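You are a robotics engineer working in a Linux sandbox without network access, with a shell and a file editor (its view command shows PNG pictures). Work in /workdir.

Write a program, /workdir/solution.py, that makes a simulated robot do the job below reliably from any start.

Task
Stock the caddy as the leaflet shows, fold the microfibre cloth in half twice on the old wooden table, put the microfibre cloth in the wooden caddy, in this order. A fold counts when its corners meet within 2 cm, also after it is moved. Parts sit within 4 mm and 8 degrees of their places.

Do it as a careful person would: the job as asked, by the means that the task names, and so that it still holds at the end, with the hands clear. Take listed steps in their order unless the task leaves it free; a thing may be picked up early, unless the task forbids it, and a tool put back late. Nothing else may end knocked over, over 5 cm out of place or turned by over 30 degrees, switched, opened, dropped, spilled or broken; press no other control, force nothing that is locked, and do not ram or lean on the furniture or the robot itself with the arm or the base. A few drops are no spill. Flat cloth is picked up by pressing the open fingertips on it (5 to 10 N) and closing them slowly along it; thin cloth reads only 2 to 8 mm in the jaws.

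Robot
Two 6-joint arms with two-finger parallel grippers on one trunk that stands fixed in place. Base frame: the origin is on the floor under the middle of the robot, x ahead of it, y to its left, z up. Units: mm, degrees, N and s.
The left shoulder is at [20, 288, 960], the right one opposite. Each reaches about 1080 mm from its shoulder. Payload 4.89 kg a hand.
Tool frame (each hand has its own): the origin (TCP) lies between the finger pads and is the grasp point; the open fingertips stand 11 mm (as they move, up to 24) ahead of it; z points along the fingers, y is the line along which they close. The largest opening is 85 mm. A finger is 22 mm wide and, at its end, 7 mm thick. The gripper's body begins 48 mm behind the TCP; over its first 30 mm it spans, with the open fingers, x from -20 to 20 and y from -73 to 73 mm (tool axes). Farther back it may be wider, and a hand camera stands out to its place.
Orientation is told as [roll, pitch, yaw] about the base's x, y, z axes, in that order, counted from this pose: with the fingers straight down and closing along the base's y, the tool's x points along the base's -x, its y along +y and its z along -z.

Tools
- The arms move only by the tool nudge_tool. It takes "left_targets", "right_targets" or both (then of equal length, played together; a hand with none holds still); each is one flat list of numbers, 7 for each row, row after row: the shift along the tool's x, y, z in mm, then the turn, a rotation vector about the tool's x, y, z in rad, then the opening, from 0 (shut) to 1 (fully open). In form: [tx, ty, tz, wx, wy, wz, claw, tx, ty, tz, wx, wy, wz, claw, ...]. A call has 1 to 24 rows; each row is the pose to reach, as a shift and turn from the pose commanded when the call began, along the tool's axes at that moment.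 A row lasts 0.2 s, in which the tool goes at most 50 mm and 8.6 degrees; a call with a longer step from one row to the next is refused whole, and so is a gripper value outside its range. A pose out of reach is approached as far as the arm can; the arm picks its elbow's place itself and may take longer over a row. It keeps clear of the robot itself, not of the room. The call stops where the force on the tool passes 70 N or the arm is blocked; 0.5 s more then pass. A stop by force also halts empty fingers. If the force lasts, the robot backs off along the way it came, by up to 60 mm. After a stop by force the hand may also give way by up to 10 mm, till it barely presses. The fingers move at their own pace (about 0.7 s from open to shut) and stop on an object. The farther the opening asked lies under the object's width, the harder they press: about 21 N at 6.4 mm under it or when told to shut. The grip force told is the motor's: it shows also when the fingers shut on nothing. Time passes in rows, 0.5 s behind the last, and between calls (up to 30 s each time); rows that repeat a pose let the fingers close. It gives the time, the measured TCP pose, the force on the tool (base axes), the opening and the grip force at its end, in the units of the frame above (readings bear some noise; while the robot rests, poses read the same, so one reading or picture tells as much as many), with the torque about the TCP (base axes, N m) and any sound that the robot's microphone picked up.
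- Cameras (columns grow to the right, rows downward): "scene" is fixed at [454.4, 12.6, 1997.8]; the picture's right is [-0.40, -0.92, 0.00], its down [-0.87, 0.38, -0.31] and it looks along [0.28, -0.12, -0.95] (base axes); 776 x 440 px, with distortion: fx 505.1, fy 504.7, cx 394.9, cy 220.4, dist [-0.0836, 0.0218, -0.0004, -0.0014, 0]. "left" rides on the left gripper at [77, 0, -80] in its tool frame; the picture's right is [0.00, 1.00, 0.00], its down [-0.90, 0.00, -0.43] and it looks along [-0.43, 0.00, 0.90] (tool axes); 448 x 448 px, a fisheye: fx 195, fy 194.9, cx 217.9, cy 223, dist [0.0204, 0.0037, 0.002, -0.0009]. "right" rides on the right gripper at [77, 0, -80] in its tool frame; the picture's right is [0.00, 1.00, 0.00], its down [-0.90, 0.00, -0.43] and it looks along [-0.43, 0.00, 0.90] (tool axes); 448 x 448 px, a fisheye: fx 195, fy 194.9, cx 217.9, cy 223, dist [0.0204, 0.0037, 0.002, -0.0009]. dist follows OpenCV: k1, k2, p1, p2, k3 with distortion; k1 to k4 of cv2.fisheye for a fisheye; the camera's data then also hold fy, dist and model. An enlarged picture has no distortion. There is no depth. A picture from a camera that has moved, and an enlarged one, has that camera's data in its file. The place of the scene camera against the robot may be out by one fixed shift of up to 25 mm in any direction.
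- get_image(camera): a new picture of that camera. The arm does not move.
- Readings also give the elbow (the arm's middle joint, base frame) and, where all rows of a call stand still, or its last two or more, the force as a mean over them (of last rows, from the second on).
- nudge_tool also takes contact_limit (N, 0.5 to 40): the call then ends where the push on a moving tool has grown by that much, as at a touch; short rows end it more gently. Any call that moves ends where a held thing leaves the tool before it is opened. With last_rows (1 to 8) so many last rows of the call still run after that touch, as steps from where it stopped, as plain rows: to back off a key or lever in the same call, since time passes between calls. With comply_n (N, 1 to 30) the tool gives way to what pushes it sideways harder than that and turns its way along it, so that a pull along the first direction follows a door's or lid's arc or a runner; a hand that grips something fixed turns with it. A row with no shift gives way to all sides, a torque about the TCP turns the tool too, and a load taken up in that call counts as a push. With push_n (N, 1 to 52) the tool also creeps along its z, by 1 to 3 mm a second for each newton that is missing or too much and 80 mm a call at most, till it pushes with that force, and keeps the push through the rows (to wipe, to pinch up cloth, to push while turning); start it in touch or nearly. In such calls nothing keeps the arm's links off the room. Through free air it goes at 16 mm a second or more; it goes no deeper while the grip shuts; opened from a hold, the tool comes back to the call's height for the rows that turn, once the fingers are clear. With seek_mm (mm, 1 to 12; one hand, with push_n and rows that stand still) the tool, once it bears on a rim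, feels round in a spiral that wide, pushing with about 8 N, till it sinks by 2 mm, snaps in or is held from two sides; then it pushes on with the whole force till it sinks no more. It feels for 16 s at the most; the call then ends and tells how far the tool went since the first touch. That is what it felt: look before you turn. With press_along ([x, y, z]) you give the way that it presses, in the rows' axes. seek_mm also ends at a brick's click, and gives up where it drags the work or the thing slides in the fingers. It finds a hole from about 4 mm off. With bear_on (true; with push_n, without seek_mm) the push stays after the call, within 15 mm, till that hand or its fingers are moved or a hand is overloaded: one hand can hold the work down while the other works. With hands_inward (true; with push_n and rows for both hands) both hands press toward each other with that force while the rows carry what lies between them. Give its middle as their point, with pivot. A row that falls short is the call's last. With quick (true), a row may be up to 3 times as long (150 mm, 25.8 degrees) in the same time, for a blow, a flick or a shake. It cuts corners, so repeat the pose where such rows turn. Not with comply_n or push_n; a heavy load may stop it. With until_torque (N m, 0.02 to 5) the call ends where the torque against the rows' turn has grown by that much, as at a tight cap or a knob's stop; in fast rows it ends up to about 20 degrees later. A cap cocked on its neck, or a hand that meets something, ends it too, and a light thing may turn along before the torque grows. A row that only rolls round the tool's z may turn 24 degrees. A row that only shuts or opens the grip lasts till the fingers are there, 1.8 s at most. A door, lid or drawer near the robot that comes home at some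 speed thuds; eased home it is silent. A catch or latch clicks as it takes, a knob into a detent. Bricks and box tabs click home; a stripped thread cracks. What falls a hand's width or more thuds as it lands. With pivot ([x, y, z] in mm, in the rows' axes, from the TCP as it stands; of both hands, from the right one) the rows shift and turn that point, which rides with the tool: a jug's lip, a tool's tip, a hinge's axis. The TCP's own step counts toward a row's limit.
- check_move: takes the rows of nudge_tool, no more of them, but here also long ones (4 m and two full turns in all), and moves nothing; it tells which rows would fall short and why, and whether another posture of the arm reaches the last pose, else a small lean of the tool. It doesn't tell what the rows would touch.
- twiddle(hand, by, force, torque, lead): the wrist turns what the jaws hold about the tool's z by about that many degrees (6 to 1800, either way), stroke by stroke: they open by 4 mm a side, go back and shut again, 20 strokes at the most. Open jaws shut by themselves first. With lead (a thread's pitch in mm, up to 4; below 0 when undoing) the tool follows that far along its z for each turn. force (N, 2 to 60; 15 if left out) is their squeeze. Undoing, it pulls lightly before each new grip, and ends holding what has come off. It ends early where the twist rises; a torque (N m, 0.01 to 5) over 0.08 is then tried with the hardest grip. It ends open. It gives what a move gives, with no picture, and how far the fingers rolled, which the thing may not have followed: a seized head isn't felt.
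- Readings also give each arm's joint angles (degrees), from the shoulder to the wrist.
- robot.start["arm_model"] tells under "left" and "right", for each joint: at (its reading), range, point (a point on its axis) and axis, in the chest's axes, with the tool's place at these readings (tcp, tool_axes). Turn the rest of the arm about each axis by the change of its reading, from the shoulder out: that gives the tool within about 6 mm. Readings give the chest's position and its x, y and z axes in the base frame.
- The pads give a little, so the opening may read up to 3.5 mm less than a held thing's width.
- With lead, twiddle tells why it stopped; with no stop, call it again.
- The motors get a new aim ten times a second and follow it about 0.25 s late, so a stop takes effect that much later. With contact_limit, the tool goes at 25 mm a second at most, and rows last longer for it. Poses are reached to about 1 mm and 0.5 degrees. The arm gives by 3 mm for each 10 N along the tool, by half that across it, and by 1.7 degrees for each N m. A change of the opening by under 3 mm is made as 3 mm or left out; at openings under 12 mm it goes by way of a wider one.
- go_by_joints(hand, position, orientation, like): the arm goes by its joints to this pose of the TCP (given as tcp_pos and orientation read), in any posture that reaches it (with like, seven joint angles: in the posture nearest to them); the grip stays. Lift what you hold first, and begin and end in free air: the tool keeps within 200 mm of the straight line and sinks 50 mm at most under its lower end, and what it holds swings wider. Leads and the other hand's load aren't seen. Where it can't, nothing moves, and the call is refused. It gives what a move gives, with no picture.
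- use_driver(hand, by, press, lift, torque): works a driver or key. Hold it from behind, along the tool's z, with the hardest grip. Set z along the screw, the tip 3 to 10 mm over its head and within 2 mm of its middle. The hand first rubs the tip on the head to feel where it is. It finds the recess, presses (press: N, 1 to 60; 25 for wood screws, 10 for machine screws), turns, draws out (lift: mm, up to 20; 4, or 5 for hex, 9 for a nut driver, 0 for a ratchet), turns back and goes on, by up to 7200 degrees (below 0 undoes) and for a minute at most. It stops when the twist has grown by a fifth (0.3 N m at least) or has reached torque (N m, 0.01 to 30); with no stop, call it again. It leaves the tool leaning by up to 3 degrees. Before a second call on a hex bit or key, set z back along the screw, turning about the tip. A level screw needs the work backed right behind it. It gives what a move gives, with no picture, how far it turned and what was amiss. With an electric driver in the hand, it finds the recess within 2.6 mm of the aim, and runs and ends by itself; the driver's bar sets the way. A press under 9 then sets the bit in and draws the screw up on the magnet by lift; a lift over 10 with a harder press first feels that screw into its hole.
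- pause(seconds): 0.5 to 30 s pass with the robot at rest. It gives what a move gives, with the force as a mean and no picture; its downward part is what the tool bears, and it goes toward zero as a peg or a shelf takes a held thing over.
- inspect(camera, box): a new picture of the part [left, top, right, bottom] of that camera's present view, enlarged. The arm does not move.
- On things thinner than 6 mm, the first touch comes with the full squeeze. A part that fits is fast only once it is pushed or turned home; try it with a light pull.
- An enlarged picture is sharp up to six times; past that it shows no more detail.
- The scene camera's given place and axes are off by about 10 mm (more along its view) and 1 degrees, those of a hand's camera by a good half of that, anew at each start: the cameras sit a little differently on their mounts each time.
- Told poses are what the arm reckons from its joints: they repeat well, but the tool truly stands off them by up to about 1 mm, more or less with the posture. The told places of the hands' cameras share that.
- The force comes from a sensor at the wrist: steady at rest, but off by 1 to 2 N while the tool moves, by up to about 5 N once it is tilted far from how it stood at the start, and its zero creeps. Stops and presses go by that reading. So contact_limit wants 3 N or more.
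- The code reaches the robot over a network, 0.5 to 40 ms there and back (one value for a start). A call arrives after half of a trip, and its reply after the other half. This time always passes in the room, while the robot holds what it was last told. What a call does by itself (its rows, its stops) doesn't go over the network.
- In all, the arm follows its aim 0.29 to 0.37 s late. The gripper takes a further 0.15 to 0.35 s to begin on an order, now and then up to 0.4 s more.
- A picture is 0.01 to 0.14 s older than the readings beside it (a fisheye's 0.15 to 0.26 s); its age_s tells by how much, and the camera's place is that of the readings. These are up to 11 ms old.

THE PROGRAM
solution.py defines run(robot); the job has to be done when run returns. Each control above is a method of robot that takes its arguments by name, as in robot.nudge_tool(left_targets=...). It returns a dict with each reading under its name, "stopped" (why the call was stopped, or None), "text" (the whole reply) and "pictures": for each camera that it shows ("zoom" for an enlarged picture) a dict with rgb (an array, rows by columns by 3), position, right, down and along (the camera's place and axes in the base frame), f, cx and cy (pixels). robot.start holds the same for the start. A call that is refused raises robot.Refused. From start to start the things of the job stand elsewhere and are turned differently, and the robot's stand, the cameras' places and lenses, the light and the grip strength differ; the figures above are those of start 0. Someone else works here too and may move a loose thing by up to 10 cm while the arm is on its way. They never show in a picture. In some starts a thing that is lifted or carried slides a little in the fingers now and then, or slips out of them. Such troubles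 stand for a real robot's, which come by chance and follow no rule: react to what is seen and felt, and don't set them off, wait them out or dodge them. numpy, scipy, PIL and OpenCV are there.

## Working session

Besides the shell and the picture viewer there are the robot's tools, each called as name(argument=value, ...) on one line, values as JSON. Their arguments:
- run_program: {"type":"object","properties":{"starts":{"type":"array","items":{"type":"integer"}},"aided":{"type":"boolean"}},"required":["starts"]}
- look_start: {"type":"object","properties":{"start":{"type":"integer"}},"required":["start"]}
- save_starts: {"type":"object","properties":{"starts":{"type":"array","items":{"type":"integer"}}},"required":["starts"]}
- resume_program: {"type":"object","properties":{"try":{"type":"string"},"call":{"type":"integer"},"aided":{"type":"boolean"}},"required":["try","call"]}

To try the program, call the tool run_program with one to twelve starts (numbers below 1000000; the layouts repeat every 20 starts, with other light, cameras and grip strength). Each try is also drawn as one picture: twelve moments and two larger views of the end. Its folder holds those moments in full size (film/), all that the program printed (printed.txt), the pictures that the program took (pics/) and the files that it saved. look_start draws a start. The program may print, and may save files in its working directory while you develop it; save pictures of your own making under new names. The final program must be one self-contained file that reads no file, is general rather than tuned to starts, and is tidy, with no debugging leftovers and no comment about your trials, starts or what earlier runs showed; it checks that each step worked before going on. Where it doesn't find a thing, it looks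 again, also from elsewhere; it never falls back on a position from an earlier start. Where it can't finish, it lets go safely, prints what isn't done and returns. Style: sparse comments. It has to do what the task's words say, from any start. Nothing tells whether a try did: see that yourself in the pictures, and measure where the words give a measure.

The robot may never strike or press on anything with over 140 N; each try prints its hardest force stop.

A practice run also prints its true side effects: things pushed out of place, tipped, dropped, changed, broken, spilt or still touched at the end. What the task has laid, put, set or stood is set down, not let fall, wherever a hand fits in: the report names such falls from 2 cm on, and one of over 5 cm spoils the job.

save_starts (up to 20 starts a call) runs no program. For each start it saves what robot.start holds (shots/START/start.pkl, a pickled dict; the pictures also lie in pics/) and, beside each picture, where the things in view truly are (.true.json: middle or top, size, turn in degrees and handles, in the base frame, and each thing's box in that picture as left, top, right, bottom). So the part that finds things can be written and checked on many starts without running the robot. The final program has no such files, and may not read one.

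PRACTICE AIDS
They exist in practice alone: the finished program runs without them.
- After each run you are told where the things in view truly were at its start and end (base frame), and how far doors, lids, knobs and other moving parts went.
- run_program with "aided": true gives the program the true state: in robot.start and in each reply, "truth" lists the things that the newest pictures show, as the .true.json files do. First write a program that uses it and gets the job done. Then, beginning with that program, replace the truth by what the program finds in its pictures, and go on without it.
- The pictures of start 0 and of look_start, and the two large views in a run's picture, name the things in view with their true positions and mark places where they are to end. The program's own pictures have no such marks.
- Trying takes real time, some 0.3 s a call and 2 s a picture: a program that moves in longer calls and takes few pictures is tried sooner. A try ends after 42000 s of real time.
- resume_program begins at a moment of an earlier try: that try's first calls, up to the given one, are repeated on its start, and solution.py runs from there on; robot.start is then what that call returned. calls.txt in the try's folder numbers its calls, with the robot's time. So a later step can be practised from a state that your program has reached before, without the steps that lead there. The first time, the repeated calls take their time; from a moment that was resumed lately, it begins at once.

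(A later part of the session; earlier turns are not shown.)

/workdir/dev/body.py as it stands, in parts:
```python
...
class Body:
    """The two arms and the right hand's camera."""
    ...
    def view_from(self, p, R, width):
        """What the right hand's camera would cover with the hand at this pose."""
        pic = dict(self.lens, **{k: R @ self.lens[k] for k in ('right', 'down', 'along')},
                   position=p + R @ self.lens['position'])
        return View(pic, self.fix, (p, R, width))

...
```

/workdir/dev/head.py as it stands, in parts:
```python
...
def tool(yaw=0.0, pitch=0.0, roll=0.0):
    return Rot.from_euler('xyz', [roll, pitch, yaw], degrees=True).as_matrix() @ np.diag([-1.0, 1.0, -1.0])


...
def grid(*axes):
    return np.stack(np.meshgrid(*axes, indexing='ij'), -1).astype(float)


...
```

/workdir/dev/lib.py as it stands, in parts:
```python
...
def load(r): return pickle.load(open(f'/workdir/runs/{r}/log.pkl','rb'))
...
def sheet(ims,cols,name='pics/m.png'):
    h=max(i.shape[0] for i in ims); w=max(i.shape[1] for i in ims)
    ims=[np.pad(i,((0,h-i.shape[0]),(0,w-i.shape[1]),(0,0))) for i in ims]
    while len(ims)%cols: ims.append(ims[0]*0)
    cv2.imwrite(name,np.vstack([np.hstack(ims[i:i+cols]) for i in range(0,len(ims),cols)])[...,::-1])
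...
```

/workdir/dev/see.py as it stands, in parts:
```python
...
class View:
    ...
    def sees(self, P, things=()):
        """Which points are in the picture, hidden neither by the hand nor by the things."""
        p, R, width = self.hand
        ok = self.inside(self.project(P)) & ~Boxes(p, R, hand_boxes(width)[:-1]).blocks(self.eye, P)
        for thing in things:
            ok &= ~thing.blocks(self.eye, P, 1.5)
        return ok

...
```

```bash
cd /workdir; for s in 10 2; do sed -n '/===== fold 1/,$p' runs/020_start$s/notes.txt | grep -E "cloth [0-9]|seen " | cut -c1-150 | head -6; done; for s in 19 14; do sed -n '/===== fold 1/,/Traceback/p' runs/020_start$s/notes.txt | cut -c1-140; done; grep -h -E "RETRY|STOP|seek" runs/020_*/notes.txt | cut -c1-150
```

```text
129   260 cloth 0 0.68 [734.8 165.6 756. ] 7.93 [313.7 258.5 316.8 214.2] 1.08 
        seen 615,306 620,-7 877,26 827,338 
131   263 cloth 0 0.68 [740.1 165.2 756. ] 7.91 [319.3 260.6 316.8 192. ] 1.08 
        seen 638,309 618,-10 877,24 828,337 
133   264 cloth 0 0.74 [706.2 161.1 756. ] 7.80 [318.9 314.5 316.1 273. ] 1.05 
        seen 557,301 565,-18 876,25 827,337 
130   278 cloth 0 0.68 [701.5 101.9 756. ] 4.73 [312.8 240.5 315.4 206.7] 1.09 
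        seen 592,249 588,-64 828,-46 798,268 
132   280 cloth 0 0.64 [730.5 102.5 756. ] 5.92 [318.8 181.  316.9 154.2] 1.10 
        seen 645,253 649,-66 829,-47 799,269 
134   283 cloth 0 0.69 [700.7 101.8 756. ] 4.99 [313.  226.7 315.3 223.5] 1.08 
        seen 575,248 602,-64 828,-45 798,268 
122   268 ===== fold 1
124   271 caddy 0.83 [760.1 -95.2  -1.6 780.2] err [-1.9  0.8 -0.6]
124   271 cloth 0 0.70 [788.  270.9 756. ] -12.22 [314.8 276.4 317.5 269. ] 1.06 
        seen 688,453 621,146 891,86 952,398 
        true 579,152,753 958,400,753 642,469,754 895,83,754 max461
126   272 caddy 0.74 [760.2 -95.   -1.5 780.2] err [-1.8  1.  -0.5]
126   272 cloth 0 0.86 [772.8 274.7 756. ] -12.42 [318.2 305.3 316.6 303. ] 1.03 
        seen 656,463 592,152 891,87 952,397 
        true 579,152,753 958,400,753 642,469,754 895,83,754 max461
128   275 caddy 0.74 [760.5 -94.8  -1.5 780.2] err [-1.5  1.2 -0.5]
128   275 cloth 0 1.00 [765.7 276.7 756. ] -12.41 [318.3 316.1 315.4 315.8] 1.00 
        seen 642,467 581,154 890,88 950,398 
        true 579,152,753 958,400,753 642,469,754 895,83,754 max461
128   275 drag left [729.4 166.8 775.5] [ -8.1 -24.4   0. ]
137   294 caddy 0.76 [760.6 -95.8  -1.5 780.2] err [-1.4  0.2 -0.5]
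137   294 cloth 0 0.71 [773.5 250.2 756. ] -12.18 [315.7 284.8 317.  289. ] 1.07 
        seen 660,436 606,125 884,64 943,376 
        true 571,129,753 949,378,753 634,447,754 887,61,754 max461
139   297 caddy 0.73 [760.  -95.3  -1.5 780.2] err [-2.   0.7 -0.5]
139   297 cloth 0 0.70 [770.3 251.  756. ] -12.44 [316.7 288.  316.6 296.1] 1.06 
        seen 654,439 602,126 883,64 943,375 
        true 571,129,753 949,378,753 634,447,754 887,61,754 max461
141   299 caddy 0.76 [760.2 -95.2  -1.4 780.2] err [-1.8  0.8 -0.4]
141   299 cloth 0 1.00 [757.7 253.9 756. ] -12.52 [318.2 317.  315.  315.3] 1.00 
        seen 634,444 572,132 882,65 942,374 
        true 571,129,753 949,378,753 634,447,754 887,61,754 max461
146   308 in place 88 1.00 1.00 1.00
147   313 pinch (8.3, 14.4, 776.6) (9.0, 16.1, 777.7)
156   333 ===== fold 2
158   335 caddy 0.84 [760.7 -95.1  -1.6 780.2] err [-1.3  0.9 -0.6]
158   335 cloth 1 0.80 [780.2 192.3 759. ] 0.13 [151.4 276.5 151.6 271.8] 1.05 
        seen 650,267 636,117 913,117 922,268 
        true 586,110,753 907,108,754 594,114,759 915,114,760 max329
160   337 caddy 0.81 [760.  -95.2  -1.6 780.2] err [-2.   0.8 -0.6]
160   337 cloth 1 0.80 [776.1 192.2 759. ] -0.05 [153.5 283.  150.7 276.4] 1.05 
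        seen 644,269 629,116 912,117 920,267 
        true 586,110,753 907,108,754 594,114,759 915,114,760 max329
162   339 caddy 0.73 [760.5 -95.4  -1.5 780.2] err [-1.5  0.6 -0.5]
162   339 cloth 1 1.00 [755.5 191.1 759. ] 0.05 [156.  324.6 149.3 322. ] 1.02 
        seen 600,269 588,113 913,117 922,266 
        true 586,110,753 907,108,754 594,114,759 915,114,760 max329
167   350 in place 82 0.99 1.00 1.00
168   355 pinch (9.6, 25.2, 780.1) (9.0, 25.0, 782.0)
178   381 ===== stow
180   386 caddy 0.75 [760.7 -95.7  -1.5 780.2] err [-1.3  0.3 -0.5]
180   386 cloth 2 0.75 [677.4 194.2 762. ] -4.10 [162.6 156.7 161.2 152.4] 1.04 
        seen 604,281 596,119 752,108 756,269 
        true 596,126,753 592,123,758 589,118,763 600,119,771 max11
182   388 caddy 0.73 [760.3 -95.3  -1.5 780.2] err [-1.7  0.7 -0.5]
182   388 cloth 2 0.95 [675.4 194.8 762. ] -4.18 [161.3 162.3 160.9 152. ] 1.02 
        seen 605,281 589,120 751,109 756,269 
        true 596,126,753 592,123,758 589,118,763 600,119,771 max11
184   390 caddy 0.73 [760.3 -95.   -1.4 780.2] err [-1.7  1.  -0.4]
184   390 cloth 2 1.00 [676.3 194.1 762. ] -4.33 [161.2 162.2 158.8 153.7] 1.03 
        seen 605,280 590,120 752,109 758,267 
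        true 596,126,753 592,123,758 589,118,763 600,119,771 max11
189   402 in place 50 0.95 0.94 0.94
190   408 pinch (16.3, 24.8, 784.9) (12.5, 23.1, 786.1)
193   412 caddy 0.95 [758.5 -96.1  -1.4 780.2] err [-3.5 -0.1 -0.4]
195   415 caddy 0.82 [759.6 -98.3  -1.4 780.2] err [-2.4 -2.3 -0.4]
198   418 caddy 0.89 [761.5 -95.3  -1.2 780.2] err [-0.5  0.7 -0.2]
200   420 caddy 0.96 [763.9 -95.4  -1.2 780.2] err [ 1.9  0.6 -0.2]
208   439 caddy 0.93 [760.2 -95.5  -1.4 780.2] err [-1.8  0.5 -0.4]
208   439 cloth 2 0.68 [717.1 -91.7 762. ] -7.60 [163.7 111.9 168.1 118. ] 1.06 
        seen 661,-2 659,-166 770,-183 778,-15 
        true 615,-155,759 613,-157,764 612,-164,769 622,-165,776 max12
210   440 caddy 0.90 [760.5 -95.3  -1.5 780.2] err [-1.5  0.7 -0.5]
210   440 cloth 2 0.68 [718.9 -91.9 762. ] -7.55 [166.8 105.4 167.4 113.4] 1.07 
        seen 665,-1 665,-168 769,-183 777,-15 
        true 615,-155,759 613,-157,764 612,-164,769 622,-165,776 max12
212   442 caddy 0.86 [760.3 -95.6  -1.5 780.2] err [-1.7  0.4 -0.5]
212   442 cloth 2 0.78 [702.4 -94.5 762. ] -7.66 [168.9 139.7 165.5 153.2] 1.07 
        seen 628,0 631,-169 770,-187 780,-22 
        true 615,-155,759 613,-157,764 612,-164,769 622,-165,776 max12
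214   445 caddy 0.79 [760.2 -95.4  -1.7 780.2] err [-1.8  0.6 -0.7]
214   445 cloth 2 0.63 [731.8 -87.7 762. ] -6.80 [162.3  91.2 167.3  72.7] 1.11 
        seen 704,-3 678,-163 768,-176 777,-9 
        true 615,-155,759 613,-157,764 612,-164,769 622,-165,776 max12
216   448 caddy 0.88 [760.5 -95.5  -1.5 780.2] err [-1.5  0.5 -0.5]
216   448 cloth 2 0.67 [722.1 -92.8 762. ] -8.01 [164.8  98.1 166.3 106.7] 1.07 
        seen 671,-3 671,-168 768,-183 777,-17 
        true 615,-155,759 613,-157,764 612,-164,769 622,-165,776 max12
216   448 Traceback (most recent call last):
121   273 ===== fold 1
123   276 caddy 0.80 [ 732.5 -181.5    2.4  778.3] err [1.5 1.5 0.4]
123   276 cloth 0 0.90 [800.1 120.6 756. ] 10.21 [317.8 316.5 315.8 277.4] 1.05 
        seen 642,253 666,-64 977,-8 915,302 
        true 663,-68,753 918,305,753 600,249,754 981,-12,754 max461
125   278 caddy 0.92 [ 732.9 -181.6    2.3  778.3] err [1.9 1.4 0.3]
125   278 cloth 0 0.72 [808.7 121.4 756. ] 10.40 [320.1 317.2 315.7 244.9] 1.06 
        seen 676,256 665,-64 978,-8 916,302 
        true 663,-68,753 918,305,753 600,249,754 981,-12,754 max461
127   279 caddy 0.72 [ 732.5 -181.9    2.4  778.3] err [1.5 1.1 0.4]
127   279 cloth 0 1.00 [790.3 118.6 756. ] 9.95 [318.  315.8 314.6 316. ] 1.01 
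        seen 604,247 666,-65 977,-8 915,300 
        true 663,-68,753 918,305,753 600,249,754 981,-12,754 max461
132   289 in place 88 1.00 1.00 1.00
133   305 pinch (7.3, 20.8, 777.5) (8.4, 18.4, 776.8)
142   323 ===== fold 2
144   325 caddy 0.78 [ 732.4 -181.6    2.3  778.3] err [1.4 1.4 0.3]
144   325 cloth 1 0.81 [775.3 190.6 759. ] -0.82 [154.9 290.9 152.5 284.7] 1.05 
        seen 640,270 623,116 914,112 924,265 
        true 588,110,753 908,108,753 595,114,759 915,109,760 max327
146   327 caddy 0.76 [ 732.3 -182.1    2.4  778.3] err [1.3 0.9 0.4]
146   327 cloth 1 0.81 [767.5 189.9 759. ] -0.64 [155.6 306.  152.7 300.4] 1.04 
        seen 624,269 608,114 914,112 924,264 
        true 588,110,753 908,108,753 595,114,759 915,109,760 max327
148   330 caddy 0.70 [ 732.  -181.6    2.5  778.3] err [1.  1.4 0.5]
148   330 cloth 1 1.00 [758.4 189.8 759. ] -0.84 [155.9 322.2 150.6 322.6] 1.03 
        seen 604,270 591,114 913,112 926,262 
        true 588,110,753 908,108,753 595,114,759 915,109,760 max327
153   341 in place 84 1.00 1.00 1.00
154   346 pinch (8.8, 38.0, 780.8) (8.0, 39.4, 780.6)
164   370 ===== stow
166   374 caddy 0.73 [ 732.7 -181.8    2.4  778.3] err [1.7 1.2 0.4]
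166   374 cloth 2 1.00 [682.8 191.1 762. ] -2.54 [161.7 163.7 161.8 156.4] 1.03 
        seen 607,275 599,114 763,107 763,268 
        true 604,116,753 600,121,758 596,112,762 606,113,770 max10
171   385 in place 45 0.94 1.00 1.00
172   391 pinch (13.6, 38.1, 786.0) (11.9, 41.1, 783.3)
175   395 caddy 0.96 [ 730.5 -182.5    2.6  778.3] err [-0.5  0.5  0.6]
177   399 caddy 0.84 [ 732.3 -180.5    2.8  778.3] err [1.3 2.5 0.8]
180   403 caddy 0.96 [ 735.7 -181.3    2.7  778.3] err [4.7 1.7 0.7]
182   404 caddy 0.96 [ 734.8 -181.6    2.6  778.3] err [3.8 1.4 0.6]
190   423 caddy 0.97 [ 732.3 -182.     2.5  778.3] err [1.3 1.  0.5]
190   423 cloth 2 0.69 [ 681.3 -185.2  762. ] -1.35 [167.8 137.6 171.2 126.4] 1.06 
        seen 617,-100 613,-268 751,-272 744,-101 
        true 595,-261,759 593,-258,764 591,-266,769 601,-265,776 max10
192   424 caddy 0.97 [ 732.4 -182.1    2.5  778.3] err [1.4 0.9 0.5]
192   424 cloth 2 0.70 [ 679.8 -184.9  762. ] -1.42 [166.8 136.7 169.7 130.8] 1.06 
        seen 613,-100 613,-267 750,-271 744,-102 
        true 595,-261,759 593,-258,764 591,-266,769 601,-265,776 max10
194   426 caddy 0.92 [ 732.5 -182.1    2.4  778.3] err [1.5 0.9 0.4]
194   426 cloth 2 1.00 [ 670.4 -187.9  762. ] -2.74 [167.7 158.8 167.5 154.6] 1.05 
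        seen 591,-100 593,-268 751,-275 746,-108 
        true 595,-261,759 593,-258,764 591,-266,769 601,-265,776 max10
194   426 cpu 39.57
```

```bash
cd /workdir && cat > /tmp/t.py <<'E'
import os; os.environ['PARTS']='head geo see items scene body'
exec(open('dev/lib.py').read())
class F: pass
f=F(); f.start=pickle.load(open('shots/0/start.pkl','rb')); b=Body(f)
xs=np.arange(-400,700,10)
for pitch in (-25,-15,0,15,25,40):
  for z in (1120,1180):
    R=tool(0,pitch); eye=np.array([0,0,z]); v=b.view_from(eye-R@b.lens['position'],R,85)
    G=grid(xs,np.arange(-200,201,10),[756])[:,:,0]; ok=v.sees(G).all(1)
    runs=np.flatnonzero(np.diff(np.r_[0,ok,0])).reshape(-1,2)
    print(pitch,z,[(xs[a],xs[c-1]) for a,c in runs], (eye-R@b.lens['position']).round())
E
python /tmp/t.py | sed 's/np.int64//g'; python - <<'E'
import os; os.environ['PARTS']='head geo see'
exec(open('/workdir/dev/lib.py').read())
L,T=load('020_start19')
sheet([e['pic']['rgb'] for e in L if e['n'] in (128,146,162,167,184,189,193,200,212)],3,'/workdir/pics/m.png')
E
```

```text
-25 1120 [((-30), (690))] [ 103.   -1. 1079.]
-25 1180 [((-40), (690))] [ 103.   -1. 1139.]
-15 1120 [((-100), (690))] [  94.   -1. 1062.]
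-15 1180 [((-120), (690))] [  94.   -1. 1122.]
0 1120 [((-220), (250)), ((430), (620))] [  76.   -1. 1039.]
0 1180 [((-270), (290)), ((430), (690))] [  76.   -1. 1099.]
15 1120 [((-400), (130)), ((340), (350))] [  53.   -1. 1022.]
15 1180 [((-400), (150)), ((330), (410))] [  53.   -1. 1082.]
25 1120 [((-400), (60))] [  35.   -1. 1015.]
25 1180 [((-400), (70)), ((270), (290))] [  35.   -1. 1075.]
40 1120 [((-400), (-40))] [   6.   -1. 1009.]
40 1180 [((-400), (-40))] [   6.   -1. 1069.]
```

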